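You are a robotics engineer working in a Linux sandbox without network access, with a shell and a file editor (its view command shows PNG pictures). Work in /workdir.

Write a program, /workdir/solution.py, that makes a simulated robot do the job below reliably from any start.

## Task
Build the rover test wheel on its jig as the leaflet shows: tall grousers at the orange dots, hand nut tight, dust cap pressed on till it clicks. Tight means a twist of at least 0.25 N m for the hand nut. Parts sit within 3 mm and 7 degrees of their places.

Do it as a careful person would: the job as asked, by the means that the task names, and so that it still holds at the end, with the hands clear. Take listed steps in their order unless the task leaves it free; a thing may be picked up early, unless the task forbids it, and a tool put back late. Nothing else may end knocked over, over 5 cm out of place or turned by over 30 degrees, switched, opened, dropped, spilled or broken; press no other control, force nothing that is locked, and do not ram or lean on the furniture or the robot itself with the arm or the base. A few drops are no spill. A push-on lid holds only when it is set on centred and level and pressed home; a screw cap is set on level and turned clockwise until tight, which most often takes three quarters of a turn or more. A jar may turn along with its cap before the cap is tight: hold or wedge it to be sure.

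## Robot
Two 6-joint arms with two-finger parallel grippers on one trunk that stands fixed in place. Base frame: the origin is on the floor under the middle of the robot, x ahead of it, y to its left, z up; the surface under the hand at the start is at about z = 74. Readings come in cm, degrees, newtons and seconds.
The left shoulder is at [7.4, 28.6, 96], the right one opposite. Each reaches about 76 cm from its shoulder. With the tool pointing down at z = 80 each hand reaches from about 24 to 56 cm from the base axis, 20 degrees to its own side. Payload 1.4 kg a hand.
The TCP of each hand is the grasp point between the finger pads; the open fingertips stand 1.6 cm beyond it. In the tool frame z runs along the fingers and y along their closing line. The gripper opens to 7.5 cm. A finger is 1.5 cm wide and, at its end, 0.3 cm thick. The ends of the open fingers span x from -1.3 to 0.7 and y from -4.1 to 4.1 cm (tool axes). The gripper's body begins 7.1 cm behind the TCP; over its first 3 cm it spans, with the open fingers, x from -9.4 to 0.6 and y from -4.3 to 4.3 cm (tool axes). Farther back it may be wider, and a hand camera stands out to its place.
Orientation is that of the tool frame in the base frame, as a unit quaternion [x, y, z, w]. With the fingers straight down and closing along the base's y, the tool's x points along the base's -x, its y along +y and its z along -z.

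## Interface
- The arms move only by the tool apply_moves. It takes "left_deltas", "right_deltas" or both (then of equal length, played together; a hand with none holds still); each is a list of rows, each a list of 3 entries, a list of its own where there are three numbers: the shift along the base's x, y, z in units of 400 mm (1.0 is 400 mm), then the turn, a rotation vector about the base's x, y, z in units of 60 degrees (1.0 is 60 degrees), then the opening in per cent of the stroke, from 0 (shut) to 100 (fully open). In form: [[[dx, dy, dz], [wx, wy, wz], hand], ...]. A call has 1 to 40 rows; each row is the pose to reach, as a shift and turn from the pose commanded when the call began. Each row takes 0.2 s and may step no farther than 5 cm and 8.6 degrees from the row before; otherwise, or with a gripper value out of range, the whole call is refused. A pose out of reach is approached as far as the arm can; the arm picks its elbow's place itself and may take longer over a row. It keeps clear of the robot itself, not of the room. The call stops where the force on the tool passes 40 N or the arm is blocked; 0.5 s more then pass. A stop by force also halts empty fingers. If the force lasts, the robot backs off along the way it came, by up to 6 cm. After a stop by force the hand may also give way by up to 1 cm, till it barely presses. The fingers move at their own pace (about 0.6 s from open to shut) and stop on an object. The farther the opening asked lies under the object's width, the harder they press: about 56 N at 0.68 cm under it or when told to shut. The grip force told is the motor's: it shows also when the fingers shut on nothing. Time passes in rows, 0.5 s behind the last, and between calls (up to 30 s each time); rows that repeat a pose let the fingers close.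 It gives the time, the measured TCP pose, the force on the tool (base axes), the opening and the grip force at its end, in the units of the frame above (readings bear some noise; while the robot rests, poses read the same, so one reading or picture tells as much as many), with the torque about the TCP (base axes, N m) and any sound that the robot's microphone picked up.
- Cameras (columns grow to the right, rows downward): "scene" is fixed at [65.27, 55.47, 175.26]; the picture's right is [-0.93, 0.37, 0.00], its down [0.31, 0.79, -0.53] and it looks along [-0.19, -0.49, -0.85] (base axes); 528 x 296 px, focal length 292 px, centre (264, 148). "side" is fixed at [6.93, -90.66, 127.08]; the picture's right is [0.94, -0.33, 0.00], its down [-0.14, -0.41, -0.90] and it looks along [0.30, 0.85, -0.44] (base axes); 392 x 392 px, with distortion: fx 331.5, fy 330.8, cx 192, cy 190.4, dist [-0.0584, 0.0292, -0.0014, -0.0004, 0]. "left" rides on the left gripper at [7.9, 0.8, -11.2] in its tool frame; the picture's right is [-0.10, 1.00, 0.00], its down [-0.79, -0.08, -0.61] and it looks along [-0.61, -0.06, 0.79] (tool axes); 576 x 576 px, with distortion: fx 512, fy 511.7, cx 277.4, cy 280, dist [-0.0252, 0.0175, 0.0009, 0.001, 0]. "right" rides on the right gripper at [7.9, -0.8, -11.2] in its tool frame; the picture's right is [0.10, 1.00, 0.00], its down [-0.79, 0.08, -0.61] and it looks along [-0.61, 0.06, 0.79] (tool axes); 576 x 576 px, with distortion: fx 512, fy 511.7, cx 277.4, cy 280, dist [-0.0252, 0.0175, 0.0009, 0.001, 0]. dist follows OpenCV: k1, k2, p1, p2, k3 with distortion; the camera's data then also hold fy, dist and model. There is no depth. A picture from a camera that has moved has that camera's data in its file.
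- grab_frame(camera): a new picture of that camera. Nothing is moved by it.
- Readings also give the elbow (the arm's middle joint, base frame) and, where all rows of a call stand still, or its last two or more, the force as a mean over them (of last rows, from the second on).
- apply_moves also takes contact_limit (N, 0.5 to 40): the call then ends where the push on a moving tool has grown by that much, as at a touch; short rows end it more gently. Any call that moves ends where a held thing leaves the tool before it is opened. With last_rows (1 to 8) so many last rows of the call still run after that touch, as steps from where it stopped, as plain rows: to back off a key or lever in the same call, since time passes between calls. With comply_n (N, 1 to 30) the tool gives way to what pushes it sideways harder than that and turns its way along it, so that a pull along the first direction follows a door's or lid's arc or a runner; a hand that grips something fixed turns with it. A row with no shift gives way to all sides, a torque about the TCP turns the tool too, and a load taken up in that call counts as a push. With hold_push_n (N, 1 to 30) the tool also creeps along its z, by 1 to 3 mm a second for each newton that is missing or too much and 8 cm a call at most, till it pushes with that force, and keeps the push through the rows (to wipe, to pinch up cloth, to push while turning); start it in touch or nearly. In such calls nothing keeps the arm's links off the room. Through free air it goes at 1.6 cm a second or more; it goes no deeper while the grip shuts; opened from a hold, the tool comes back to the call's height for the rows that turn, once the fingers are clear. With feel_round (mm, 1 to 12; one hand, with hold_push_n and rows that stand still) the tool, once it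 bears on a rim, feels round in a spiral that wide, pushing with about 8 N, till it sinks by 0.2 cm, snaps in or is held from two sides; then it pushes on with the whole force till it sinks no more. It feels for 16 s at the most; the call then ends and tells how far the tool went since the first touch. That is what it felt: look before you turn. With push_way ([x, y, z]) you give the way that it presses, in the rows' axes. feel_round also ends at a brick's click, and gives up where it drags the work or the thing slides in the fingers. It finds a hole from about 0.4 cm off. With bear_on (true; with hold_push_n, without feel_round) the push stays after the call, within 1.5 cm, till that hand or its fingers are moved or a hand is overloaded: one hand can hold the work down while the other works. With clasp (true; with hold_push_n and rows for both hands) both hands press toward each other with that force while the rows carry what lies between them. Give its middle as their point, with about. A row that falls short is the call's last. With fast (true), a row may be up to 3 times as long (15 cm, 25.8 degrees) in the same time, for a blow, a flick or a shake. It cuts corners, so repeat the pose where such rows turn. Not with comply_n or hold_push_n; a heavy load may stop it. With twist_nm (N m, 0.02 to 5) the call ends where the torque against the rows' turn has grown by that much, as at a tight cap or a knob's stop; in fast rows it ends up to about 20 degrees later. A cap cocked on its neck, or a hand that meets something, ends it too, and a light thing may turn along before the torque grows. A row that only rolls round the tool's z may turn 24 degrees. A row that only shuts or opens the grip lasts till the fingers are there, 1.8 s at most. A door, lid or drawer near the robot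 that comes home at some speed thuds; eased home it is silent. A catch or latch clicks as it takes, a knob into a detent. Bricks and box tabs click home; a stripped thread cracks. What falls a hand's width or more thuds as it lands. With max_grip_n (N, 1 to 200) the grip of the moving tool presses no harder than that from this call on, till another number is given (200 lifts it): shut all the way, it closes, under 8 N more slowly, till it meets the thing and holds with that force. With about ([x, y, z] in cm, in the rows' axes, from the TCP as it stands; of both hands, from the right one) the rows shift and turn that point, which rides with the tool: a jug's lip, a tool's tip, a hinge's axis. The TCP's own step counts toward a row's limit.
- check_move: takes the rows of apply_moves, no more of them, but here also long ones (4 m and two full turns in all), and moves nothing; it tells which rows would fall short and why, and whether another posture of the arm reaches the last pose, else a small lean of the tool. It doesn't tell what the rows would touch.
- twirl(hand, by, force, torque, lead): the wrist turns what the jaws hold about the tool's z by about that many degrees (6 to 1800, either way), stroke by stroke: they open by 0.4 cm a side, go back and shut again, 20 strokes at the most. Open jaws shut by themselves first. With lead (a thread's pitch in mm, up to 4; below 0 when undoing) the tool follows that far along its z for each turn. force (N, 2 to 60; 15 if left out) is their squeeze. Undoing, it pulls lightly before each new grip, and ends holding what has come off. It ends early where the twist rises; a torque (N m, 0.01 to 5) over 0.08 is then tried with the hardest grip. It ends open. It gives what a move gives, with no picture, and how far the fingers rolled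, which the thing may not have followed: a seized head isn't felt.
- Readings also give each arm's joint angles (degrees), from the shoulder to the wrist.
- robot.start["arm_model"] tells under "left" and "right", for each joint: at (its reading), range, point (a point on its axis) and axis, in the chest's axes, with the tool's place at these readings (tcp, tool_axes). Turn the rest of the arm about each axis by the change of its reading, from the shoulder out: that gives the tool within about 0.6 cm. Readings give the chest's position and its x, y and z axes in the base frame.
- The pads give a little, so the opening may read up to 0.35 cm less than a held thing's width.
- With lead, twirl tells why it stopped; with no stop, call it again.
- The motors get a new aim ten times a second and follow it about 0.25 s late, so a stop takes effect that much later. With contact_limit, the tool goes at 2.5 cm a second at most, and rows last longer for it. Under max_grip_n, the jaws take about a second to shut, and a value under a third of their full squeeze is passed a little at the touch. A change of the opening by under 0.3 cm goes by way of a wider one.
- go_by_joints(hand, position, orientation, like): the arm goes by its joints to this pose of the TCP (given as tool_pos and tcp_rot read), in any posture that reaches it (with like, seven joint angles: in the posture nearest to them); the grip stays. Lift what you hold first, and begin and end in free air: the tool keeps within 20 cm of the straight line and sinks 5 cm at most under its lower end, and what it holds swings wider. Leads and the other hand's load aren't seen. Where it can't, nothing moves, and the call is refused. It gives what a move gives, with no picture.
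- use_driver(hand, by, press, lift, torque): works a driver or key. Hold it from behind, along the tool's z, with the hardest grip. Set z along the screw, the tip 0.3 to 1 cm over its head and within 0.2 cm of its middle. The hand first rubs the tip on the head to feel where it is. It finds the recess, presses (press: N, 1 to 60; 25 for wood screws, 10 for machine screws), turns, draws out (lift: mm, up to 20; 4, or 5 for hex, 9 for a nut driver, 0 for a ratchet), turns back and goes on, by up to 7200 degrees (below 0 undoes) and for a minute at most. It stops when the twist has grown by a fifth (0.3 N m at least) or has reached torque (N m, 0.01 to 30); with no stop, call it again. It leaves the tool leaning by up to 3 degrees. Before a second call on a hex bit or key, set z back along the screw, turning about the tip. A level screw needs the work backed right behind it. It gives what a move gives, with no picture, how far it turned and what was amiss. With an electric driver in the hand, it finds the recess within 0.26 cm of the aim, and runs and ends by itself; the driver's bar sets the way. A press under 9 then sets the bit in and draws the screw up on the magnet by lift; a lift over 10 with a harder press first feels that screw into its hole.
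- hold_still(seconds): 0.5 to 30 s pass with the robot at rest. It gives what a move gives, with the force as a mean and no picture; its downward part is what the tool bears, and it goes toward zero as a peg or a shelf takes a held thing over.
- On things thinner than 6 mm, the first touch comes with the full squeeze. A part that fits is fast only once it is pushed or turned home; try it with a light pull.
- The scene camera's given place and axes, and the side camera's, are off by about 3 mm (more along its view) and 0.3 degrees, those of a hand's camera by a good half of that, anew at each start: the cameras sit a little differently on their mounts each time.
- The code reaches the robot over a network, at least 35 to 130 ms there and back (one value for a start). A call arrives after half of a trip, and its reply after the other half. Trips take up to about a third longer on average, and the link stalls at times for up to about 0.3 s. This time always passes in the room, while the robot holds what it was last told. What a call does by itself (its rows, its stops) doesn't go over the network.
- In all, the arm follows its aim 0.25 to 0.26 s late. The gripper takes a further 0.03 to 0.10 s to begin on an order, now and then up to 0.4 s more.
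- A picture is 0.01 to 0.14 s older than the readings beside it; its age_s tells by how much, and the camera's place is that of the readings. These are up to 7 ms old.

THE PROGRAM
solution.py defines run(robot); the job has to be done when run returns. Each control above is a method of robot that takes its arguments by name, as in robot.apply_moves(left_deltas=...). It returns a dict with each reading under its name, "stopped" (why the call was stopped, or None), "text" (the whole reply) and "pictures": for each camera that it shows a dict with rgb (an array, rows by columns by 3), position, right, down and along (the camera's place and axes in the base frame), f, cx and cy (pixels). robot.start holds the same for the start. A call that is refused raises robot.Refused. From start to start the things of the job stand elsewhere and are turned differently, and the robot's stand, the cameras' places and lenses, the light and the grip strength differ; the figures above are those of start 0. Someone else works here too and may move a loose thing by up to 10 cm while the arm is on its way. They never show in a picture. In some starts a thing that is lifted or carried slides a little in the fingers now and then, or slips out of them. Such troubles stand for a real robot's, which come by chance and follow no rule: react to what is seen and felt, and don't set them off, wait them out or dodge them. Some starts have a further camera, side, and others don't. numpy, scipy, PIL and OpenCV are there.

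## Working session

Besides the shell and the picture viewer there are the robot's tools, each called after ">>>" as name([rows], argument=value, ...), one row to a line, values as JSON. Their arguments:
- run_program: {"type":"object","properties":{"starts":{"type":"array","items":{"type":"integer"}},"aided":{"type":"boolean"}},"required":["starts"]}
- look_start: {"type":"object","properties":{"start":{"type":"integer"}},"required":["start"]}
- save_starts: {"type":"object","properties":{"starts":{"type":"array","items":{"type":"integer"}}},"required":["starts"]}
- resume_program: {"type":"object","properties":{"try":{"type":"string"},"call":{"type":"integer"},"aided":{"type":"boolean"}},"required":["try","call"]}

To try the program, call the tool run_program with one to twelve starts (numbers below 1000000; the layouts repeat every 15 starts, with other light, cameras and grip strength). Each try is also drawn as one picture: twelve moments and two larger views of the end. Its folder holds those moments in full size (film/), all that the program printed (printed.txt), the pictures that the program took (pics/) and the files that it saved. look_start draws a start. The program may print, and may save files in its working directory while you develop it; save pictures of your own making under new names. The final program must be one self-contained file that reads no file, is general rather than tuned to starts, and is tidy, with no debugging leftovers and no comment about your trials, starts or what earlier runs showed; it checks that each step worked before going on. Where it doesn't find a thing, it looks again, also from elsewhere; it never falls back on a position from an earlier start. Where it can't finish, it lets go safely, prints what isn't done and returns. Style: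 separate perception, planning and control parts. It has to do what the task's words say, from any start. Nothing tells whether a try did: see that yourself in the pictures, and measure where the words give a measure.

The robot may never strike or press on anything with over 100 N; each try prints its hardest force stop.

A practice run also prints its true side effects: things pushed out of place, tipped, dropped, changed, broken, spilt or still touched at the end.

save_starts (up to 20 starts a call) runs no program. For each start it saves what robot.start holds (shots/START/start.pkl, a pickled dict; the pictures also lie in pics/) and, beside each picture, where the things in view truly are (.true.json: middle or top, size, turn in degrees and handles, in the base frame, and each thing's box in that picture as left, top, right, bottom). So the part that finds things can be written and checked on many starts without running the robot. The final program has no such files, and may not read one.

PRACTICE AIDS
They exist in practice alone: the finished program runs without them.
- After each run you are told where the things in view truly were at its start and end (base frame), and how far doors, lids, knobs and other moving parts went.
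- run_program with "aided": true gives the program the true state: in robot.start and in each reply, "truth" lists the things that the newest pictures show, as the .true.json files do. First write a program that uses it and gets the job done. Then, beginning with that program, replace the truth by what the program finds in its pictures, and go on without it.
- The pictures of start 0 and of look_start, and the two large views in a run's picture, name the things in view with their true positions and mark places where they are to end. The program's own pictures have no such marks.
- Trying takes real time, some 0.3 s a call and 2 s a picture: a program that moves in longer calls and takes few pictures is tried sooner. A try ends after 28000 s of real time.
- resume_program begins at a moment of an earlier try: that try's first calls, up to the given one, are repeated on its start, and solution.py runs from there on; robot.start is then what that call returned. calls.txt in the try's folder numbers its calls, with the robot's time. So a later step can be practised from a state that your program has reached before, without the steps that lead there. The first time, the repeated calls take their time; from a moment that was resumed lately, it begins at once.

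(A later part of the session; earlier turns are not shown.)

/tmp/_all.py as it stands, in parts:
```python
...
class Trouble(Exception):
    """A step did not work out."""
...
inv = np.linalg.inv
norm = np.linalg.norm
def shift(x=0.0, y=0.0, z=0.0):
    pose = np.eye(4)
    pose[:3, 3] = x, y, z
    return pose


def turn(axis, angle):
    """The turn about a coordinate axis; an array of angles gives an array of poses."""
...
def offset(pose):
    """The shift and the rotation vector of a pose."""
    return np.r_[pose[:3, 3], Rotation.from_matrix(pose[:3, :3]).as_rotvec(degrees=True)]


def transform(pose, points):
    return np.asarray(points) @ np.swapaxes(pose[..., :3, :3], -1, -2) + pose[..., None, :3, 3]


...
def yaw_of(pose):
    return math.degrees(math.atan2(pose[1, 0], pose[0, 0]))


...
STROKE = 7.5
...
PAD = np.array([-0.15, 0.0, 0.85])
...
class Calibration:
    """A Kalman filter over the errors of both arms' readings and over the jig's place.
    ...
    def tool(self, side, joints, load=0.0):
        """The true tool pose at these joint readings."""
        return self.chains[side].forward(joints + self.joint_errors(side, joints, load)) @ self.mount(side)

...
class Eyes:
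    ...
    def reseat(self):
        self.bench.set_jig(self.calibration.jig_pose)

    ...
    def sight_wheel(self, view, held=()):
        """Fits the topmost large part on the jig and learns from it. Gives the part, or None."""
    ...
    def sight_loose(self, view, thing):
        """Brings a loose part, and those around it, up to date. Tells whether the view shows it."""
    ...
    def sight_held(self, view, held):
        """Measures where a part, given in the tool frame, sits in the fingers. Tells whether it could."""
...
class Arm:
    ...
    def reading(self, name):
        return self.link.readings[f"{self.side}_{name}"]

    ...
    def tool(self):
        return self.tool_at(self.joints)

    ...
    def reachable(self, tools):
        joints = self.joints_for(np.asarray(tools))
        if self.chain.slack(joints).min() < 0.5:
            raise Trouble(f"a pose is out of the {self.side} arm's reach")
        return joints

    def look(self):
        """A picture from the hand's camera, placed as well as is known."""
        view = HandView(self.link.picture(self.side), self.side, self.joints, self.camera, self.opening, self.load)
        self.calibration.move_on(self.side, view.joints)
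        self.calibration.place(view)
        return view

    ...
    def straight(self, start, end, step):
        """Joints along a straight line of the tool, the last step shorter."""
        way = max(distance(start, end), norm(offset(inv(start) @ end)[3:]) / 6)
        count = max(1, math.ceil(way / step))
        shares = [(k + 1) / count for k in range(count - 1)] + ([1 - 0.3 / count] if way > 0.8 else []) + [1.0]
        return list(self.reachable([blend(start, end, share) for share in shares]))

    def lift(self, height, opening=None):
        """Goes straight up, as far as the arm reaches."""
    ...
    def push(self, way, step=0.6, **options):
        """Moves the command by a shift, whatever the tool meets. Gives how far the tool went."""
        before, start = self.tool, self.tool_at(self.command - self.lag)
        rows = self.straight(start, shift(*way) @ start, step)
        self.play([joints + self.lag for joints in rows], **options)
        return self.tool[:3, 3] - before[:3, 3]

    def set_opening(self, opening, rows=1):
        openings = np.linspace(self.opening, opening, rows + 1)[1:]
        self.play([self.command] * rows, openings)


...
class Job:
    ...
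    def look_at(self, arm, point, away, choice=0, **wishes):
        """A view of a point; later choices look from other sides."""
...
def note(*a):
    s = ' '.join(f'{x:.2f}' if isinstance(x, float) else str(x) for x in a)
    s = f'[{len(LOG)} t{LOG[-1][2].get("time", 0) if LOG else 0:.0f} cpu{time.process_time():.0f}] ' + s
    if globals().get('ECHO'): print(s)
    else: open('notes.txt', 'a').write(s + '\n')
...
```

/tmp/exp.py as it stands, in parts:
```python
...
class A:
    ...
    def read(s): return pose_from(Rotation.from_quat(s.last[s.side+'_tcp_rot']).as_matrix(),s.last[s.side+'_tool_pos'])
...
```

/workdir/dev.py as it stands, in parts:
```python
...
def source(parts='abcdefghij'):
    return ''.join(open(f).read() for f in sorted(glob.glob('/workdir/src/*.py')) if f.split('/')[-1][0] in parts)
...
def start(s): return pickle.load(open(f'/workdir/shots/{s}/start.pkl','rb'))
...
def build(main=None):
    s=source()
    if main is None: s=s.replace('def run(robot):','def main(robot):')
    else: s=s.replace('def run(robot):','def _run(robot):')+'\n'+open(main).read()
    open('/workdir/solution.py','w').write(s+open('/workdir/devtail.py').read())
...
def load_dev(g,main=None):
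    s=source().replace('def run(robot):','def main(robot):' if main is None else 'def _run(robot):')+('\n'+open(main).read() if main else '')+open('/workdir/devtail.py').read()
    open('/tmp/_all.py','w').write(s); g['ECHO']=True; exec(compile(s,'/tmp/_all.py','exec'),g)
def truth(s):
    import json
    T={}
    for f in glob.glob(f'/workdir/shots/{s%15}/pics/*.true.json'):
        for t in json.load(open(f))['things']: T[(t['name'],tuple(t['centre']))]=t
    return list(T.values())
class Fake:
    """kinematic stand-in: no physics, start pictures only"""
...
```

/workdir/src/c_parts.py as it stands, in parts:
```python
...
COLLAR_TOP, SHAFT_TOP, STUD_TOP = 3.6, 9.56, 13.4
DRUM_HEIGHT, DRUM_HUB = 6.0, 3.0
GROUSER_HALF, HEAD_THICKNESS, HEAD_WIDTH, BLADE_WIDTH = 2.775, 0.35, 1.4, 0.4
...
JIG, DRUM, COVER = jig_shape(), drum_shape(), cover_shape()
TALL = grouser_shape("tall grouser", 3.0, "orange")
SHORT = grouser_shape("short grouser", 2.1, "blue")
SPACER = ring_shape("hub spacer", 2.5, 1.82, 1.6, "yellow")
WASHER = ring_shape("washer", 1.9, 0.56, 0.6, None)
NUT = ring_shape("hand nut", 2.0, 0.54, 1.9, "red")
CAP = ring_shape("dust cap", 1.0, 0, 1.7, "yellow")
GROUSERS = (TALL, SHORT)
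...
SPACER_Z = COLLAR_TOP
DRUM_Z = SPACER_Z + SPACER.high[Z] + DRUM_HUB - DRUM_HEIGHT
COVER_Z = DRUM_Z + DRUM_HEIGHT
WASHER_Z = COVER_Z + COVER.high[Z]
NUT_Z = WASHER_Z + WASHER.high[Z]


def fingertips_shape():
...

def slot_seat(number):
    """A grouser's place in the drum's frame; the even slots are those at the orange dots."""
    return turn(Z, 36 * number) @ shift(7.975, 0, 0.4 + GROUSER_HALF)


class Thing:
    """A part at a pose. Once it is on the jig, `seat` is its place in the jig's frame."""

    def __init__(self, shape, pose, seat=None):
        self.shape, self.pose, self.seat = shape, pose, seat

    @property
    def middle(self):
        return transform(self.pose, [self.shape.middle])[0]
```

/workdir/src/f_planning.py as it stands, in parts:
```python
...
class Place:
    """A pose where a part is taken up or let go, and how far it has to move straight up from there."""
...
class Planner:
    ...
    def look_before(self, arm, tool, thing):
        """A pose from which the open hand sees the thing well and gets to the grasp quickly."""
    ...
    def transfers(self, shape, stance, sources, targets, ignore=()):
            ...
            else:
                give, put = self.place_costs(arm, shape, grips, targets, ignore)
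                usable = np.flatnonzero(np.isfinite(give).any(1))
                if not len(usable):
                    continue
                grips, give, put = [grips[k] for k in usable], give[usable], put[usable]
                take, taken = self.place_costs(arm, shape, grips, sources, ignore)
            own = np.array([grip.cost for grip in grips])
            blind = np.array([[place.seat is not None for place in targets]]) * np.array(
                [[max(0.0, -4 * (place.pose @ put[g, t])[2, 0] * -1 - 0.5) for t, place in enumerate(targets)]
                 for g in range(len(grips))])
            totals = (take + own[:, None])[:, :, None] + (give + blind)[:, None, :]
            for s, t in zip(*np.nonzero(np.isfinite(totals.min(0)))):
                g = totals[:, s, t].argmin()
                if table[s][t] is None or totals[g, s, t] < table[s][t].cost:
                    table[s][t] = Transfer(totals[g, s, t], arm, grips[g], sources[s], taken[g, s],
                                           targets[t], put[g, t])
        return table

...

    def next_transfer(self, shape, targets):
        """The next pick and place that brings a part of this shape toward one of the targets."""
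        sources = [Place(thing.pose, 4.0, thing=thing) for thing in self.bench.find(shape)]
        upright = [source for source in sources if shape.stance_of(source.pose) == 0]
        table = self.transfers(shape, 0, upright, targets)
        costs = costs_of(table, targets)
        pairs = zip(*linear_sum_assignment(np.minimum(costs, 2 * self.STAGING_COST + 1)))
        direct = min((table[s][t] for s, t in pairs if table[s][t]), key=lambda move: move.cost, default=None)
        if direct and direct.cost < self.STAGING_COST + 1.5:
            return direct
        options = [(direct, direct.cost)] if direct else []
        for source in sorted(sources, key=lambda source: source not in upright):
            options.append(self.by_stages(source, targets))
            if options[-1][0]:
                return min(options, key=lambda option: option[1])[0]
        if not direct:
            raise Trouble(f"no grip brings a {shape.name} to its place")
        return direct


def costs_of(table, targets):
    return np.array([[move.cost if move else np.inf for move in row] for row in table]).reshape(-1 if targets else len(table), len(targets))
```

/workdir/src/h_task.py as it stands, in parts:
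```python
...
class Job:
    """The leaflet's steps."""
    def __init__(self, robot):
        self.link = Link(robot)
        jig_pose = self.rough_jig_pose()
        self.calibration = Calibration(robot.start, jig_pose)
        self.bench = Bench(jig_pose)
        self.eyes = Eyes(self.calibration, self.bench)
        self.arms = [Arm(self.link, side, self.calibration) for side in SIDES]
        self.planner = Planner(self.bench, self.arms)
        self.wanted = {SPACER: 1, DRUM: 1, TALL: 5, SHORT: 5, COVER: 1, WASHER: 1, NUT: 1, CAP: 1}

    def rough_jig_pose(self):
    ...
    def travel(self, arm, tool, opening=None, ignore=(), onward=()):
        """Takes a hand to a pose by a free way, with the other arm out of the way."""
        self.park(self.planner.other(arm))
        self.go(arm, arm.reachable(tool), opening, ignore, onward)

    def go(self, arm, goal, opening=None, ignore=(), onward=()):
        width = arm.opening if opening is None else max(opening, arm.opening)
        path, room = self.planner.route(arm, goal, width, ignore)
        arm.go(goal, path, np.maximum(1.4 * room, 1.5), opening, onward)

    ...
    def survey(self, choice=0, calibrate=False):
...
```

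```bash
cd /workdir && python - <<'E'
p='src/c_parts.py'; s=open(p).read()
a=s.index('def slot_seat(number):'); b=s.index('class Thing:')
s=s[:a]+'''class Seat:
    """A part's place in the jig's frame, and the way there from above.

    Over that place, `entry` is the height at which the part meets its guide, `clear` the height at
    which it may move sideways, and `drops` are the heights at which it may be let go.
    """

    def __init__(self, shape, pose, entry, clear, drops):
        self.shape, self.pose, self.entry, self.clear, self.drops = shape, pose, entry, clear, drops


def axle_seat(shape, foot, entry, drops):
    return Seat(shape, shift(z=foot), entry - foot, STUD_TOP + 0.7 - foot, drops)


def slot_seat(shape, angle):
    pose = turn(Z, angle) @ shift(7.975, 0, DRUM_Z + 0.4 + GROUSER_HALF)
    return Seat(shape, pose, DRUM_HEIGHT - 0.4, DRUM_HEIGHT + 0.3, (2.4,))


# The leaflet's steps. The drum's orange dots are on its spokes, which lie at multiples of 72 degrees.
STEPS = {SPACER: [axle_seat(SPACER, SPACER_Z, SHAFT_TOP, (0.1, 1.0, 2.0, 3.0))],
         DRUM: [axle_seat(DRUM, DRUM_Z, SHAFT_TOP + DRUM_HUB - DRUM_HEIGHT, (0.0,))],
         TALL: [slot_seat(TALL, 72 * k) for k in range(5)],
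         SHORT: [slot_seat(SHORT, 72 * k + 36) for k in range(5)],
         COVER: [axle_seat(COVER, COVER_Z, SHAFT_TOP, (0.0,))],
         WASHER: [axle_seat(WASHER, WASHER_Z, STUD_TOP, (0.8,))],
         NUT: [axle_seat(NUT, NUT_Z, STUD_TOP, (0.3,))],
         CAP: [axle_seat(CAP, CAP_Z, STUD_TOP, (0.2,))]}


'''+s[b:]
s=s.replace("NUT_Z = WASHER_Z + WASHER.high[Z]\n","NUT_Z = WASHER_Z + WASHER.high[Z]\nCAP_Z = NUT_Z + NUT.high[Z]\n")
open(p,'w').write(s)

p='src/f_planning.py'; s=open(p).read()
a=s.index("            blind = np.array("); b=s.index("            for s, t in zip(*np.nonzero")
s=s[:a]+"""            # A hand that leans back over the wheel hides the seat from its own camera.
            lean = (np.array([place.pose for place in targets]) @ put)[..., Z, X]
            blind = np.maximum(4 * lean - 0.5, 0) * [place.seat is not None for place in targets]
            totals = (take + own[:, None])[:, :, None] + (give + blind)[:, None, :]
"""+s[b:]
s=s.replace("""def costs_of(table, targets):
    return np.array([[move.cost if move else np.inf for move in row] for row in table]).reshape(-1 if targets else len(table), len(targets))""",
"""def costs_of(table, targets):
    return np.reshape([move.cost if move else np.inf for row in table for move in row], (len(table), len(targets)))""")
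s=s.replace("""    def next_transfer(self, shape, targets):
        \"\"\"The next pick and place that brings a part of this shape toward one of the targets.\"\"\"
""","""    def next_transfer(self, seats):
        \"\"\"The next pick and place that brings a loose part toward one of these seats.\"\"\"
        shape, jig = seats[0].shape, self.bench.jig.pose
        targets = [Place(shift(z=drop) @ jig @ seat.pose, seat.clear - drop, drop / 2 * (len(seat.drops) > 1), seat=seat)
                   for seat in seats for drop in seat.drops]
""")
open(p,'w').write(s)

p='src/h_task.py'; s=open(p).read()
s=s.replace("self.wanted = {SPACER: 1, DRUM: 1, TALL: 5, SHORT: 5, COVER: 1, WASHER: 1, NUT: 1, CAP: 1}\n","""self.empty = {shape: list(seats) for shape, seats in STEPS.items()}

    @property
    def wanted(self):
        return {shape: len(seats) for shape, seats in self.empty.items()}
""")
s+='''
    # ----- taking parts up and setting them down

    def pick(self, move):
        """Takes up the part of a transfer where it is seen to lie."""
        arm, thing, grip = move.arm, move.source.thing, move.grip
        planned = thing.pose
        self.travel(arm, self.planner.look_before(arm, planned @ move.taken, thing), STROKE)
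        if not self.eyes.sight_loose(arm.look(), thing):
            raise Trouble(f"the {thing.shape.name} is not where it was")
        change = offset(inv(planned) @ thing.pose)
        note("pick", arm.side, thing.shape.name, thing.middle, "change", change, "cost", move.cost)
        if norm(change[:3]) > 2.5 or norm(change[3:]) > 15:
            raise Trouble(f"the {thing.shape.name} has moved")
        grasp = thing.pose @ move.taken
        hover = shift(z=move.source.rise) @ grasp
        descent = arm.straight(hover, shift(z=-grip.press) @ grasp, 1.2)
        self.go(arm, arm.reachable(hover), grip.opening, [thing], descent)
        miss = (inv(arm.tool) @ grasp @ shift(*PAD))[:3, 3] - PAD
        arm.set_opening(0.0)
        note(" miss", miss, "width", arm.opening, grip.width)
        if abs(arm.opening - grip.width + 0.1) > 0.45:
            raise Trouble(f"the fingers missed the {thing.shape.name}")
        self.bench.loose.remove(thing)
        arm.held = Thing(thing.shape, shift(miss[X], 0, miss[Z]) @ inv(grip.pose))
        arm.lift(move.source.rise)

    def release(self, arm, grip, rise):
        """Lets the held part go and draws the hand up. Gives the part."""
        thing = Thing(arm.held.shape, arm.tool @ arm.held.pose)
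        arm.set_opening(grip.opening, rows=2)
        arm.held = None
        arm.lift(rise)
        return thing

    def set_down(self, move):
        """Sets the held part down on the mat."""
        arm, grip = move.arm, move.grip
        goal = move.target.pose @ move.put @ inv(grip.pose)
        self.travel(arm, shift(z=move.target.rise) @ goal @ inv(arm.held.pose))
        self.eyes.sight_held(arm.look(), arm.held)
        hover, rest = (shift(z=z) @ goal @ inv(arm.held.pose) for z in (1.5, -0.25))
        arm.go(arm.reachable(hover), onward=arm.straight(hover, rest, 0.6))
        self.bench.loose.append(self.release(arm, grip, 4.0))

    # ----- putting parts on the jig

    def align(self, arm, seat, twin):
        """Brings the held part over its seat, by sight."""
        def wanted_pose(anchor):
            frame = anchor.pose @ inv(anchor.seat) if anchor and seat.shape in GROUSERS else self.bench.jig.pose
            level = shift(*frame[:3, 3]) @ turn(Z, yaw_of(frame))
            place = shift(*((frame - level) @ shift(z=seat.entry) @ seat.pose)[:3, 3]) @ level @ seat.pose
            return shift(z=seat.clear) @ place @ twin

        goal = wanted_pose(None)
        self.travel(arm, goal @ inv(arm.held.pose))
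        for count in range(5):
            view = arm.look()
            before = arm.held.pose
            fit = self.eyes.sight_held(view, arm.held)
            anchor = self.eyes.sight_wheel(view, [Thing(seat.shape, view.tool @ arm.held.pose)])
            goal = wanted_pose(anchor)
            error = offset(inv(goal) @ arm.tool @ arm.held.pose)
            note(" align", fit and (round(fit.support, 2), fit.count), offset(inv(before) @ arm.held.pose), anchor and anchor.shape.name, "err", error)
            if norm(error[:2]) < 0.07 and norm(error[3:]) < 1.5:
                break
            arm.go(arm.reachable(goal @ inv(arm.held.pose)))
        return (arm.tool @ arm.held.pose - goal)[Z, 3] + seat.clear

    def lower(self, arm, depth, step):
        """Lowers the hand. Gives by how much it was held back."""
        went = arm.push((0, 0, -depth), step)
        note(" lower", depth, went, arm.reading("ft_force"))
        return depth + went[Z]

    def insert(self, move):
        """Threads the held part on to its guide. Gives its height over its seat."""
        arm, seat = move.arm, move.target.seat
        twin = move.put @ inv(move.grip.pose)
        for _ in range(3):
            height = self.align(arm, seat, twin)
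            depth = height - seat.entry + min(1.0, seat.entry)
            back = self.lower(arm, depth, 0.7)
            if back < 0.5:
                return height - depth
            arm.lift(depth - back + 0.3)
        raise Trouble(f"the {seat.shape.name} does not go in")

    def mount(self, move):
        arm, seat = move.arm, move.target.seat
        drop = (move.target.pose - self.bench.jig.pose @ seat.pose)[Z, 3]
        height = self.insert(move)
        self.lower(arm, height - drop + 0.3 * (drop == 0), 0.9)
        self.release(arm, move.grip, min(seat.clear - drop, 7.0))
        self.bench.mounted.append(Thing(seat.shape, self.bench.jig.pose @ seat.pose, seat.pose))
        self.empty[seat.shape].remove(seat)

    def install(self, shape):
        failures = 0
        while self.empty[shape]:
            try:
                move = self.planner.next_transfer(self.empty[shape])
                self.pick(move)
                if move.target.seat:
                    self.mount(move)
                else:
                    self.set_down(move)
            except Trouble as trouble:
                note("TROUBLE", trouble)
                failures += 1
                if failures > 2 or any(arm.held for arm in self.arms):
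                    raise


def run(robot):
    job = Job(robot)
    job.survey(calibrate=True)
    for shape in STEPS:
        job.install(shape)
'''
open(p,'w').write(s)
E
cat > /tmp/t7.py <<'E'
# plan-only dry run on true layouts
import dev,sys,time
dev.load_dev(globals())
NAMES={'hub spacer':SPACER,'wheel drum':DRUM,'tall grouser':TALL,'short grouser':SHORT,'wheel cover':COVER,'thick washer':WASHER,'hand nut':NUT,'dust cap':CAP}
def true_things(s):
    L=[]
    for t in dev.truth(s):
        sh=NAMES.get(t['name'])
        if not sh: continue
        c=np.array(t['centre']); yaw=t['yaw']+(18 if sh is DRUM else 90 if sh is COVER else 0); st=0
        if sh in GROUSERS and c[2]<76: st=2 if c[2]<74.8 else 1
        if st==1: yaw+=90
        P=turn(Z,yaw)@sh.stances[st]; m=transform(P,[sh.middle])[0]
        floor=76 if sh is WASHER else 74 if t['foot_top_z'][0]<74.5 else 75
        L.append(Thing(sh,shift(c[0]-m[0],c[1]-m[1],floor)@P))
    return L
def make(s):
    job=Job(dev.Fake(globals(),dev.start(s)))
    w=[t for t in dev.truth(s) if t['name']=='thick washer'][0]['centre']
    job.calibration.state[Calibration.JIG]=w[0]-8,w[1]+18.7,0; job.eyes.reseat()
    job.bench.loose=true_things(s); return job
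if __name__=='__main__':
  for s in map(int,sys.argv[1:]):
    job=make(s); out=[]; t0=time.process_time()
    for shape in STEPS:
        n=0
        while job.empty[shape]:
            try: m=job.planner.next_transfer(job.empty[shape])
            except Trouble as e: out.append('FAIL '+str(e)); job.empty[shape].pop(); continue
            job.bench.loose.remove(m.source.thing); tool=m.target.pose@m.put
            out.append('%s%s%s:%.1f/%.0f'%(m.arm.side[0].upper(),shape.name.split()[0][0]+shape.name.split()[-1][:2],'' if m.target.seat else '*',m.cost,math.degrees(math.asin(tool[2,0]))))
            if m.target.seat:
                seat=m.target.seat; job.bench.mounted.append(Thing(shape,job.bench.jig.pose@seat.pose,seat.pose)); job.empty[shape].remove(seat)
            else: job.bench.loose.append(Thing(shape,tool@inv(m.grip.pose)))
            n+=1
            if n>15: out.append('LOOP'); break
    print(s,job.bench.jig.pose[:2,3],'%.0fs'%(time.process_time()-t0),' '.join(out),flush=True)
E
(python /tmp/t7.py 0 1 2 3 4 5 6 > /tmp/o1 2>&1 &  python /tmp/t7.py 7 8 9 10 11 12 13 14 > /tmp/o2 2>&1; wait); cat /tmp/o1 /tmp/o2
```

```text
0 [45.  -1.6] 3s Rhsp:0.9/-38 Lwdr:0.1/-23 Ltgr:0.7/-15 Rtgr:0.9/-15 Ltgr:1.0/-15 Ltgr:1.0/-0 Rtgr:1.5/-53 Rsgr:0.7/-23 Lsgr:0.8/-30 Lsgr:1.0/-23 Rsgr:1.1/-23 Lsgr:1.1/-23 Rwco:0.7/-23 Rwwa:0.8/-30 Rhnu:0.3/-23 Ldca:0.8/-30
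1 [55.   8.4] 2s Lhsp:1.1/-45 Lwdr:0.3/-23 Ltgr:0.7/-15 Ltgr:1.1/-23 Ltgr:1.1/-15 Ltgr:1.6/-53 Ltgr:1.8/-38 Lsgr:0.9/-30 Lsgr:1.0/-15 Lsgr:1.0/-15 Lsgr:1.2/-53 Rsgr*:1.3/-14 Rsgr*:1.7/-60 Rsgr:1.0/-53 Rwco:0.9/-45 Rwwa:1.0/-45 Rhnu:0.8/-45 Ldca:0.8/-23
2 [55.  -6.6] 1s Lhsp:1.1/-38 Lwdr:0.2/-38 Rtgr:0.6/-30 Ltgr:0.7/-38 Ltgr:1.1/-38 Rtgr:1.6/-23 Rtgr:1.7/-45 Rsgr:0.8/-23 Rsgr:0.8/-15 Rsgr:1.1/-38 Rsgr:1.1/-30 Lsgr:1.2/-53 Rwco:0.8/-23 Rwwa:0.8/-30 Rhnu:0.3/-23 Ldca:0.9/-38
3 [45.  -6.6] 5s Rhsp:0.8/-38 Lwdr:0.3/-23 Rtgr:0.5/-23 Ltgr:0.7/-15 Rtgr:0.8/-15 Rtgr:1.0/-23 Ltgr:1.1/-15 Rsgr:0.8/-15 Rsgr:0.9/-0 Rsgr:1.0/-15 FAIL no grip brings a short grouser to its place FAIL no grip brings a short grouser to its place Rwco:0.6/-23 Rwwa:0.8/-30 Rhnu:0.3/-23 Rdca:0.6/-23
4 [45.  -1.6] 3s Lhsp:0.9/-38 Lwdr:0.1/-23 Ltgr:0.6/-15 Rtgr:0.6/-15 Ltgr:0.9/-15 Rtgr:1.7/-45 Ltgr:1.3/-0 Lsgr:0.7/-23 Rsgr:0.8/-15 Rsgr:0.9/-15 Lsgr:1.1/-15 Rsgr:1.1/-23 Rwco:0.6/-23 Rwwa:0.8/-30 Rhnu:0.4/-23 Ldca:0.7/-23
5 [50.  -1.6] 2s Lhsp:1.3/-38 Lwdr:0.2/-23 Ltgr:0.5/-23 Ltgr:0.8/-15 Rtgr:0.8/-15 Ltgr:1.0/-23 Ltgr*:2.2/-65 Rtgr:1.8/-38 Rsgr:0.7/-30 Lsgr:0.9/-38 Lsgr:0.9/-38 Rsgr:1.0/-15 Rsgr:1.3/-30 Rwco:0.6/-23 Rwwa:0.8/-30 Rhnu:0.4/-30 Ldca:0.7/-23
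6 [45.   3.4] 3s Lhsp:1.5/-38 Lwdr:0.2/-23 Rtgr:0.7/-23 Ltgr:0.8/-15 Ltgr:0.9/-15 Ltgr:1.0/-0 Ltgr:1.3/-23 Rsgr:0.7/-15 Lsgr:0.8/-15 Rsgr:0.8/-23 Lsgr:0.9/-15 Rsgr:1.0/-15 Rwco:0.7/-23 Rwwa:0.8/-30 Rhnu:0.3/-23 Ldca:0.8/-38
7 [50.   8.4] 3s Lhsp:1.1/-38 Lwdr:0.3/-23 Ltgr:0.7/-23 Ltgr:0.7/-15 Rtgr:0.9/-38 Ltgr:1.1/-15 Ltgr:1.5/-30 Rsgr:0.7/-23 Rsgr:0.8/-23 Lsgr:1.1/-30 Lsgr:1.3/-53 FAIL no grip brings a short grouser to its place Rwco:0.8/-38 Rwwa:0.9/-38 Lhnu:0.4/-30 Ldca:0.7/-23
8 [45.  -1.6] 4s Rhsp:0.9/-38 Lwdr:0.1/-23 Rtgr:0.5/-23 Ltgr:0.6/-23 Ltgr:0.7/-8 Ltgr:1.2/7 Rtgr*:1.8/10 Rtgr*:1.3/45 Rtgr:1.2/-30 Rsgr:0.7/-23 Rsgr:0.9/-15 Lsgr:1.1/-23 Rsgr:1.2/-23 Rsgr:2.3/-30 Rwco:0.6/-23 Rwwa:0.8/-30 Rhnu:0.3/-23 Ldca:0.7/-23
9 [50.   8.4] 3s Lhsp:0.9/-38 Lwdr:0.2/-23 Ltgr:0.7/-23 Ltgr:1.1/-30 Ltgr:1.1/-30 Ltgr:1.2/-15 Ltgr:1.5/-38 Rsgr:0.8/-23 Lsgr:0.9/-15 Lsgr:0.9/-23 Lsgr:0.9/-15 Rsgr*:1.7/5 Rsgr*:1.6/-60 Rsgr:0.8/-38 Rwco:0.9/-38 Rwwa:0.9/-38 Rhnu:0.5/-38 Ldca:0.7/-23
10 [50.  -6.6] 2s Lhsp:1.3/-45 Lwdr:0.2/-23 Rtgr:0.5/-23 Ltgr:0.7/-23 Ltgr:0.8/-23 Ltgr:1.0/-30 Rtgr:1.4/-30 Rsgr:0.7/-23 Rsgr:0.9/-23 Rsgr:0.9/-15 Lsgr:1.0/-53 Rsgr*:1.5/45 Rsgr:0.8/-30 Rwco:0.6/-23 Rwwa:0.8/-30 Rhnu:0.9/-38 Ldca:0.8/-30
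11 [55.   3.4] 2s Lhsp:0.9/-38 Lwdr:0.3/-23 Rtgr:0.6/-30 Ltgr:0.6/-23 Ltgr:0.7/-23 Ltgr:1.1/-15 Ltgr:1.6/-45 Lsgr:0.8/-15 Lsgr:0.8/-38 Lsgr:0.9/-15 Lsgr:1.1/-45 Lsgr:1.3/-45 Rwco:0.7/-38 Rwwa:0.8/-38 Rhnu:0.5/-38 Ldca:0.7/-30
12 [50.   3.4] 2s Lhsp:1.7/-38 Lwdr:0.3/-23 Ltgr:0.5/-23 Rtgr:0.6/-23 Ltgr:0.8/-15 Ltgr:1.3/-0 Ltgr:1.3/-38 Lsgr:0.7/-23 Lsgr:0.9/-15 Lsgr:1.0/-15 Rsgr:1.5/-38 Rsgr*:0.9/-0 Lsgr:0.8/-30 Rwco:0.7/-30 Rwwa:0.8/-30 Lhnu:0.3/-30 Ldca:0.6/-23
13 [50.  -1.6] 3s Lhsp:0.9/-38 Lwdr:0.3/-23 Ltgr:0.5/-23 Ltgr:0.8/-23 Ltgr:1.0/-23 Rtgr:1.3/-38 Ltgr:1.8/-45 Rsgr:0.7/-30 Rsgr:0.8/-15 Rsgr:1.2/-8 Rsgr:1.3/-38 Rsgr*:0.7/-0 Rsgr*:0.9/40 Rsgr:0.7/-30 Rwco:0.6/-23 Rwwa:0.8/-30 Rhnu:0.3/-23 Ldca:0.7/-23
14 [45.  13.4] 3s Lhsp:1.1/-38 Lwdr:0.2/-23 Ltgr:0.6/-15 Ltgr:0.8/-15 Ltgr:0.9/-15 Ltgr:1.0/-15 Ltgr:1.0/-15 Lsgr:0.6/-23 Lsgr:0.8/-15 Lsgr:0.8/-15 Lsgr:1.1/-15 Rsgr:1.1/-38 Rwco:1.0/-38 Rwwa:0.8/-38 Lhnu:0.4/-23 Ldca:0.7/-23
```

```bash
cd /workdir && cat > /tmp/m.py <<'E'
def main(robot):
    job=Job(robot); job.survey(calibrate=True)
    for shape in (SPACER,DRUM,TALL,SHORT): job.install(shape)
    job.look_at(job.arms[0], job.bench.jig.pose[:3,3]+(0,0,8), 26)
E
python -c "import dev; dev.build('/tmp/m.py')"
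```

```text
(no output)
```

>>> run_program(starts=[0,2,4])

```text
start 0: the program ran to its end; ended at 106 s after 41 calls; force stops 0; side effects: none; picture: runs/010_start0/film.png
truly, at the start (base frame, cm): hub spacer middle [29.5, -0.6, 75.8], turned -131.0 degrees; wheel drum middle [46.6, 38.4, 78.0], turned -111.0 degrees; tall grouser middle [26.5, 8.8, 77.8], turned -94.0 degrees; short grouser middle [32.4, -12.1, 77.8], turned 113.0 degrees; tall grouser middle [35.7, 17.1, 77.8], turned 169.0 degrees; short grouser middle [32.6, -19.2, 77.8], turned -139.0 degrees; tall grouser middle [23.0, 22.8, 76.8], turned 69.0 degrees; short grouser middle [29.7, -22.8, 77.8], turned -180.0 degrees; tall grouser middle [31.6, 25.6, 77.8], turned -67.0 degrees; short grouser middle [24.0, -26.2, 77.8], turned -171.0 degrees; tall grouser middle [32.3, 33.1, 77.8], turned -7.0 degrees; short grouser middle [32.9, -37.7, 77.8], turned -88.0 degrees; wheel cover middle [47.0, -36.3, 75.8], turned -90.0 degrees; thick washer middle [53.0, -20.3, 76.3], turned -90.0 degrees; hand nut middle [41.3, -20.1, 75.9], turned 11.0 degrees; dust cap middle [38.0, 11.7, 75.8], turned 94.0 degrees
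truly, at the end (base frame, cm): hub spacer middle [30.9, -7.0, 75.8], turned -131.0 degrees; wheel drum middle [46.6, 38.4, 78.0], turned -111.0 degrees; tall grouser middle [26.5, 8.8, 77.8], turned -94.0 degrees; short grouser middle [32.4, -12.1, 77.8], turned 113.0 degrees; tall grouser middle [35.7, 17.1, 77.8], turned 169.0 degrees; short grouser middle [32.6, -19.2, 77.8], turned -139.0 degrees; tall grouser middle [23.0, 22.8, 76.8], turned 69.0 degrees; short grouser middle [29.7, -22.8, 77.8], turned -180.0 degrees; tall grouser middle [31.6, 25.6, 77.8], turned -67.0 degrees; short grouser middle [24.0, -26.2, 77.8], turned -171.0 degrees; tall grouser middle [32.3, 33.1, 77.8], turned -7.0 degrees; short grouser middle [32.9, -37.7, 77.8], turned -88.0 degrees; wheel cover middle [47.0, -36.3, 75.8], turned -90.0 degrees; thick washer middle [53.0, -20.3, 76.3], turned -90.0 degrees; hand nut middle [41.3, -20.1, 75.9], turned 11.0 degrees; dust cap middle [38.0, 11.7, 75.8], turned 94.0 degrees
Traceback (most recent call last):
  File "solution.py", line 1972, in run
    try: main(Logged(robot))
         ~~~~^^^^^^^^^^^^^^^
  File "solution.py", line 1945, in main
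    for shape in (SPACER,DRUM,TALL,SHORT): job.install(shape)
                                           ~~~~~~~~~~~^^^^^^^
  File "solution.py", line 1924, in install
    move = self.planner.next_transfer(self.empty[shape])
  File "solution.py", line 1548, in next_transfer
    raise Trouble(f"no grip brings a {shape.name} to its place")
<run_path>.Trouble: no grip brings a hub spacer to its place

start 2: the program ran to its end; ended at 182 s after 88 calls; force stops 0; side effects: wheel drum is still touched; picture: runs/010_start2/film.png
truly, at the start (base frame, cm): hub spacer middle [62.8, 8.4, 75.8], turned 105.0 degrees; wheel drum middle [54.7, 32.1, 78.0], turned 92.0 degrees; tall grouser middle [41.0, -2.5, 77.8], turned -68.0 degrees; short grouser middle [41.5, -9.8, 77.8], turned 28.0 degrees; tall grouser middle [35.1, 3.9, 77.8], turned 90.0 degrees; short grouser middle [46.9, -24.2, 77.8], turned 25.0 degrees; tall grouser middle [47.0, 10.2, 77.8], turned -31.0 degrees; short grouser middle [43.8, -28.3, 77.8], turned -111.0 degrees; tall grouser middle [47.0, 18.0, 77.8], turned -57.0 degrees; short grouser middle [34.4, -30.4, 77.8], turned -61.0 degrees; tall grouser middle [37.2, 23.9, 77.8], turned 85.0 degrees; short grouser middle [33.8, -38.9, 77.8], turned 163.0 degrees; wheel cover middle [57.5, -46.2, 75.8], turned -24.0 degrees; thick washer middle [63.0, -25.3, 76.3], turned -90.0 degrees; hand nut middle [53.4, -24.0, 75.9], turned 162.0 degrees; dust cap middle [52.2, 16.7, 75.8], turned 107.0 degrees
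truly, at the end (base frame, cm): hub spacer middle [55.5, -6.8, 79.8], turned 60.0 degrees; wheel drum middle [55.6, -6.5, 92.3], turned 54.0 degrees; tall grouser middle [41.0, -2.5, 77.8], turned -68.0 degrees; short grouser middle [41.5, -9.8, 77.8], turned 28.0 degrees; tall grouser middle [35.1, 3.9, 77.8], turned 89.0 degrees; short grouser middle [46.9, -24.2, 77.8], turned 25.0 degrees; tall grouser middle [47.0, 10.2, 77.8], turned -31.0 degrees; short grouser middle [43.8, -28.3, 77.8], turned -111.0 degrees; tall grouser middle [47.0, 18.0, 77.8], turned -57.0 degrees; short grouser middle [34.4, -30.4, 77.8], turned -61.0 degrees; tall grouser middle [37.2, 23.9, 77.8], turned 85.0 degrees; short grouser middle [33.8, -38.9, 77.8], turned 163.0 degrees; wheel cover middle [57.5, -46.2, 75.8], turned -24.0 degrees; thick washer middle [63.0, -25.3, 76.3], turned -90.0 degrees; hand nut middle [53.4, -24.0, 75.9], turned 162.0 degrees; dust cap middle [52.2, 16.7, 75.8], turned 107.0 degrees
Traceback (most recent call last):
  File "solution.py", line 1972, in run
    try: main(Logged(robot))
         ~~~~^^^^^^^^^^^^^^^
  File "solution.py", line 1945, in main
    for shape in (SPACER,DRUM,TALL,SHORT): job.install(shape)
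                                           ~~~~~~~~~~~^^^^^^^
  File "solution.py", line 1927, in install
    self.mount(move)
    ~~~~~~~~~~^^^^^^
  File "solution.py", line 1914, in mount
    height = self.insert(move)
  File "solution.py", line 1909, in insert
    raise Trouble(f"the {seat.shape.name} does not go in")
<run_path>.Trouble: the wheel drum does not go in

start 4: the program ran to its end; ended at 173 s after 92 calls; force stops 0; side effects: wheel drum is still touched; picture: runs/010_start4/film.png
truly, at the start (base frame, cm): hub spacer middle [53.5, 18.9, 75.8], turned 67.0 degrees; wheel drum middle [41.3, 40.9, 78.0], turned 179.0 degrees; tall grouser middle [24.6, 7.4, 77.8], turned -51.0 degrees; short grouser middle [27.7, -5.3, 77.8], turned 20.0 degrees; tall grouser middle [25.9, 14.4, 77.8], turned -48.0 degrees; short grouser middle [25.2, -9.7, 77.8], turned 84.0 degrees; tall grouser middle [33.2, 20.9, 77.8], turned -7.0 degrees; short grouser middle [28.5, -21.6, 77.8], turned -79.0 degrees; tall grouser middle [28.5, 22.5, 77.8], turned -5.0 degrees; short grouser middle [37.5, -24.8, 77.8], turned -1.0 degrees; tall grouser middle [29.3, 38.4, 77.8], turned 103.0 degrees; short grouser middle [26.8, -37.5, 77.8], turned 100.0 degrees; wheel cover middle [43.0, -46.2, 75.8], turned -27.0 degrees; thick washer middle [53.0, -20.3, 76.3], turned -90.0 degrees; hand nut middle [38.9, -17.5, 75.9], turned -31.0 degrees; dust cap middle [43.5, 14.0, 75.8], turned -154.0 degrees
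truly, at the end (base frame, cm): hub spacer middle [45.5, -1.7, 79.8], turned 53.0 degrees; wheel drum middle [45.4, -1.3, 92.1], turned 126.0 degrees; tall grouser middle [24.6, 7.4, 77.8], turned -51.0 degrees; short grouser middle [27.7, -5.3, 77.8], turned 20.0 degrees; tall grouser middle [25.9, 14.4, 77.8], turned -48.0 degrees; short grouser middle [25.2, -9.7, 77.8], turned 84.0 degrees; tall grouser middle [33.2, 20.9, 77.8], turned -7.0 degrees; short grouser middle [28.5, -21.6, 77.8], turned -79.0 degrees; tall grouser middle [28.5, 22.5, 77.8], turned -5.0 degrees; short grouser middle [37.5, -24.8, 77.8], turned -1.0 degrees; tall grouser middle [29.3, 38.4, 77.8], turned 103.0 degrees; short grouser middle [26.8, -37.5, 77.8], turned 100.0 degrees; wheel cover middle [43.0, -46.2, 75.8], turned -27.0 degrees; thick washer middle [53.0, -20.3, 76.3], turned -90.0 degrees; hand nut middle [38.9, -17.5, 75.9], turned -31.0 degrees; dust cap middle [43.5, 14.0, 75.8], turned -154.0 degrees
Traceback (most recent call last):
  File "solution.py", line 1972, in run
    try: main(Logged(robot))
         ~~~~^^^^^^^^^^^^^^^
  File "solution.py", line 1945, in main
    for shape in (SPACER,DRUM,TALL,SHORT): job.install(shape)
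                                           ~~~~~~~~~~~^^^^^^^
  File "solution.py", line 1927, in install
    self.mount(move)
    ~~~~~~~~~~^^^^^^
  File "solution.py", line 1914, in mount
    height = self.insert(move)
  File "solution.py", line 1909, in insert
    raise Trouble(f"the {seat.shape.name} does not go in")
<run_path>.Trouble: the wheel drum does not go in
```

```bash
cd /workdir; cut -c1-220 runs/010_start0/notes.txt | head -90
```

```text
[37 t98 cpu47] pick right hub spacer [29.79  0.42 75.67] change [ 0.16  0.34 -0.1   0.42  0.19  0.  ] cost 0.97
[39 t103 cpu47]  miss [ 0.   -0.03 -0.1 ] width 0.00 4.98
[39 t103 cpu47] TROUBLE the fingers missed the hub spacer
[41 t106 cpu49] TROUBLE the hub spacer is not where it was
[41 t106 cpu49] TROUBLE no grip brings a hub spacer to its place
[41 t106 cpu49] Traceback (most recent call last):
  File "solution.py", line 1972, in run
    try: main(Logged(robot))
         ~~~~^^^^^^^^^^^^^^^
  File "solution.py", line 1945, in main
    for shape in (SPACER,DRUM,TALL,SHORT): job.install(shape)
                                           ~~~~~~~~~~~^^^^^^^
  File "solution.py", line 1924, in install
    move = self.planner.next_transfer(self.empty[shape])
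  File "solution.py", line 1548, in next_transfer
    raise Trouble(f"no grip brings a {shape.name} to its place")
<run_path>.Trouble: no grip brings a hub spacer to its place
```

```bash
cd /workdir; for s in 2 4; do grep -v '^  \(File\|  \)' runs/010_start$s/notes.txt | cut -c1-220 | head -50; done; cat runs/010_start0/calls.txt | tail -8 | cut -c1-200
```

```text
[36 t94 cpu49] pick left hub spacer [62.61  8.22 75.2 ] change [ 0.2  -0.09 -0.52  0.12 -0.   -0.  ] cost 1.28
[38 t99 cpu49]  miss [ 0.1  -0.04 -0.08] width 4.90 4.98
[41 t104 cpu50]  align (0.63, 106.0) [-0.05 -0.   -0.02  0.09  2.06  0.03] None err [-0.11  0.03  0.29 -1.11  2.34  0.04]
[43 t106 cpu50]  align (0.94, 153.0) [ 0.15 -0.03  0.03 -0.29 -1.75  0.13] None err [ 0.16 -0.11 -0.43 -0.04 -1.37 -0.01]
[45 t108 cpu50]  align (0.96, 157.0) [-0.01  0.    0.   -0.02  0.04  0.04] None err [ 0.07  0.02  0.24  0.14 -0.23  0.12]
[47 t110 cpu51]  align (0.95, 155.0) [ 0.01  0.   -0.    0.05 -0.06  0.01] None err [ 0.09 -0.12  0.14 -0.3  -0.08 -0.06]
[49 t112 cpu51]  align (0.93, 152.0) [ 0.    0.   -0.    0.06 -0.01 -0.04] None err [-0.07  0.04 -0.17  0.13  0.19  0.11]
[51 t116 cpu51]  lower 5.62 [ 0.25 -0.06 -5.32] [0.0, -1.2, -1.4]
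[52 t118 cpu51]  lower 3.96 [ 0.03 -0.01 -3.76] [0.9, -1.6, 0.7]
[56 t126 cpu53] pick left wheel drum [54.68 32.01 77.98] change [ 0.18 -0.4   0.29 -0.23 -0.03  0.21] cost 0.24
[58 t131 cpu53]  miss [ 0.05 -0.1  -0.03] width 1.38 1.40
[61 t136 cpu54]  align (0.77, 295.0) [ 0.55  0.   -0.58 -0.04 -4.72 -0.12] None err [ 0.69 -1.44 -1.93  0.3  -5.71  0.22]
[63 t139 cpu55]  align (0.78, 299.0) [-0.01  0.01 -0.    0.    0.01 -0.04] None err [ 0.28 -0.09 -0.79 -0.26 -1.2  -0.18]
[65 t142 cpu56]  align (0.77, 296.0) [ 0.   -0.   -0.    0.   -0.02  0.02] None err [-0.    0.05 -0.02  0.09 -0.02  0.1 ]
[66 t147 cpu56]  lower 8.52 [-0.14  0.23 -7.71] [0.5, -0.8, -2.2]
[69 t150 cpu57]  align (0.77, 297.0) [ 0.    0.    0.    0.01 -0.   -0.03] None err [ 0.16  0.26  0.42  0.21  0.06 -0.24]
[71 t153 cpu58]  align (0.78, 301.0) [-0. -0. -0.  0. -0. -0.] None err [ 0.06 -0.11  0.21  0.11  0.09  0.19]
[73 t156 cpu59]  align (0.77, 297.0) [ 0.01 -0.    0.   -0.   -0.01  0.01] None err [ 0.05 -0.05 -0.2  -0.06 -0.16 -0.13]
[75 t158 cpu60]  align (0.77, 295.0) [ 0.    0.   -0.    0.   -0.01 -0.01] None err [-0.11 -0.02  0.16 -0.04  0.18  0.2 ]
[77 t161 cpu61]  align (0.76, 293.0) [-0.  0. -0. -0.  0. -0.] None err [ 0.03  0.13 -0.23  0.1  -0.22 -0.44]
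[79 t167 cpu61]  lower 8.29 [-0.1   0.23 -7.41] [-0.1, -0.5, -2.8]
[82 t171 cpu62]  align (0.77, 296.0) [-0.    0.   -0.    0.01 -0.01 -0.01] None err [ 0.2   0.27  0.38  0.26  0.05 -0.16]
[84 t173 cpu63]  align (0.77, 297.0) [ 0.   -0.    0.   -0.   -0.01  0.02] None err [-0.01  0.09 -0.15  0.26  0.03 -0.14]
[86 t176 cpu64]  align (0.77, 295.0) [-0.    0.   -0.    0.   -0.01 -0.  ] None err [-0.03  0.   -0.01 -0.18 -0.    0.02]
[87 t180 cpu64]  lower 8.53 [ 0.06  0.2  -7.96] [0.6, -0.8, -3.5]
[88 t182 cpu64] TROUBLE the wheel drum does not go in
[88 t182 cpu64] Traceback (most recent call last):
<run_path>.Trouble: the wheel drum does not go in

[36 t96 cpu48] pick left hub spacer [54.34 18.72 75.26] change [ 0.06  0.08 -0.49  0.42  0.31  0.  ] cost 0.98
[38 t100 cpu48]  miss [ 0.13  0.01 -0.03] width 4.87 4.98
[41 t105 cpu49]  align (0.94, 154.0) [ 0.04 -0.03 -0.03 -0.46  0.45  0.56] None err [ 0.27  0.24 -0.1  -0.54  0.56  0.58]
[43 t107 cpu49]  align (0.91, 149.0) [ 0.02 -0.   -0.   -0.06 -0.08 -0.01] None err [-0.17 -0.03  0.18 -0.07 -0.11 -0.2 ]
[45 t109 cpu49]  align (0.91, 149.0) [-0.01  0.    0.    0.04  0.05 -0.01] None err [-0.01 -0.01 -0.    0.01 -0.11  0.42]
[46 t111 cpu49]  lower 5.54 [ 0.11 -0.11 -5.55] [-0.5, -0.9, 2.7]
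[47 t113 cpu49]  lower 3.96 [ 0.05  0.04 -3.98] [0.8, -1.7, 1.1]
[51 t120 cpu50] pick left wheel drum [42.12 40.85 77.96] change [-0.03 -0.3   0.14 -0.12  0.    0.08] cost 0.06
[53 t125 cpu50]  miss [ 0.06  0.06 -0.07] width 1.39 1.40
[56 t130 cpu51]  align (0.87, 291.0) [-0.03  0.05 -0.04  0.22 -0.07 -0.31] None err [ 0.52 -1.4  -0.71  0.42 -1.28 -0.12]
[58 t132 cpu51]  align (0.86, 288.0) [-0.    0.   -0.    0.01 -0.01 -0.01] None err [ 0.02 -0.13 -0.03 -0.11 -0.04 -0.21]
[60 t134 cpu51]  align (0.85, 283.0) [-0.   -0.    0.   -0.01  0.    0.02] None err [-0.11  0.04  0.08  0.06  0.26  0.  ]
[62 t136 cpu51]  align (0.86, 286.0) [ 0.    0.   -0.    0.01 -0.02  0.01] None err [ 0.06  0.17 -0.08 -0.04 -0.17 -0.04]
[64 t137 cpu52]  align (0.84, 280.0) [-0.   -0.   -0.   -0.   -0.    0.02] None err [-0.03 -0.22  0.11  0.07 -0.13  0.06]
[66 t142 cpu52]  lower 8.27 [-0.2   0.13 -7.52] [-1.7, 1.1, -4.8]
[69 t146 cpu52]  align (0.86, 285.0) [ 0.   -0.   -0.    0.01 -0.04  0.03] None err [ 0.1   0.15  0.89  0.22  0.76 -0.13]
[71 t147 cpu52]  align (0.87, 292.0) [ 0.   -0.   -0.    0.   -0.01  0.01] None err [ 0.15  0.01  0.17 -0.15  0.01 -0.12]
[73 t149 cpu52]  align (0.86, 288.0) [ 0.   -0.    0.   -0.01 -0.    0.03] None err [-0.07 -0.09  0.27  0.05  0.04  0.35]
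[75 t151 cpu52]  align (0.86, 288.0) [ 0.    0.   -0.    0.01 -0.02 -0.01] None err [-0.05  0.1  -0.14  0.23 -0.01 -0.07]
[77 t153 cpu52]  align (0.86, 288.0) [-0.   -0.   -0.   -0.01  0.01  0.03] None err [-0.04 -0.1  -0.    0.02 -0.19 -0.11]
[79 t158 cpu52]  lower 8.40 [-0.09  0.17 -7.5 ] [0.5, -0.6, -3.4]
[82 t161 cpu53]  align (0.86, 285.0) [-0.01 -0.   -0.01  0.01  0.03  0.04] None err [-0.26  0.37  1.05  0.15  0.96 -0.03]
[84 t163 cpu53]  align (0.82, 273.0) [-0.    0.   -0.    0.02  0.    0.01] None err [ 0.21 -0.07 -0.34 -0.18 -0.23 -0.13]
[86 t164 cpu53]  align (0.86, 286.0) [-0.   -0.   -0.   -0.01  0.01  0.01] None err [-0.24 -0.06  0.08  0.02  0.05  0.21]
[88 t166 cpu53]  align (0.86, 287.0) [-0. -0. -0. -0.  0. -0.] None err [ 0.2   0.11 -0.02 -0.04 -0.19  0.11]
[90 t168 cpu53]  align (0.87, 288.0) [-0.   -0.   -0.   -0.01  0.    0.01] None err [-0.   -0.05 -0.05  0.33  0.08  0.01]
[91 t171 cpu53]  lower 8.49 [-0.07  0.13 -7.81] [-0.6, -0.1, -2.8]
[92 t173 cpu53] TROUBLE the wheel drum does not go in
[92 t173 cpu53] Traceback (most recent call last):
<run_path>.Trouble: the wheel drum does not go in

34 62.1 s grab_frame
35 94.3 s apply_moves
36 98.0 s apply_moves
37 98.0 s grab_frame
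38 102.0 s apply_moves
39 103.1 s apply_moves
40 105.7 s apply_moves
41 105.7 s grab_frame
```

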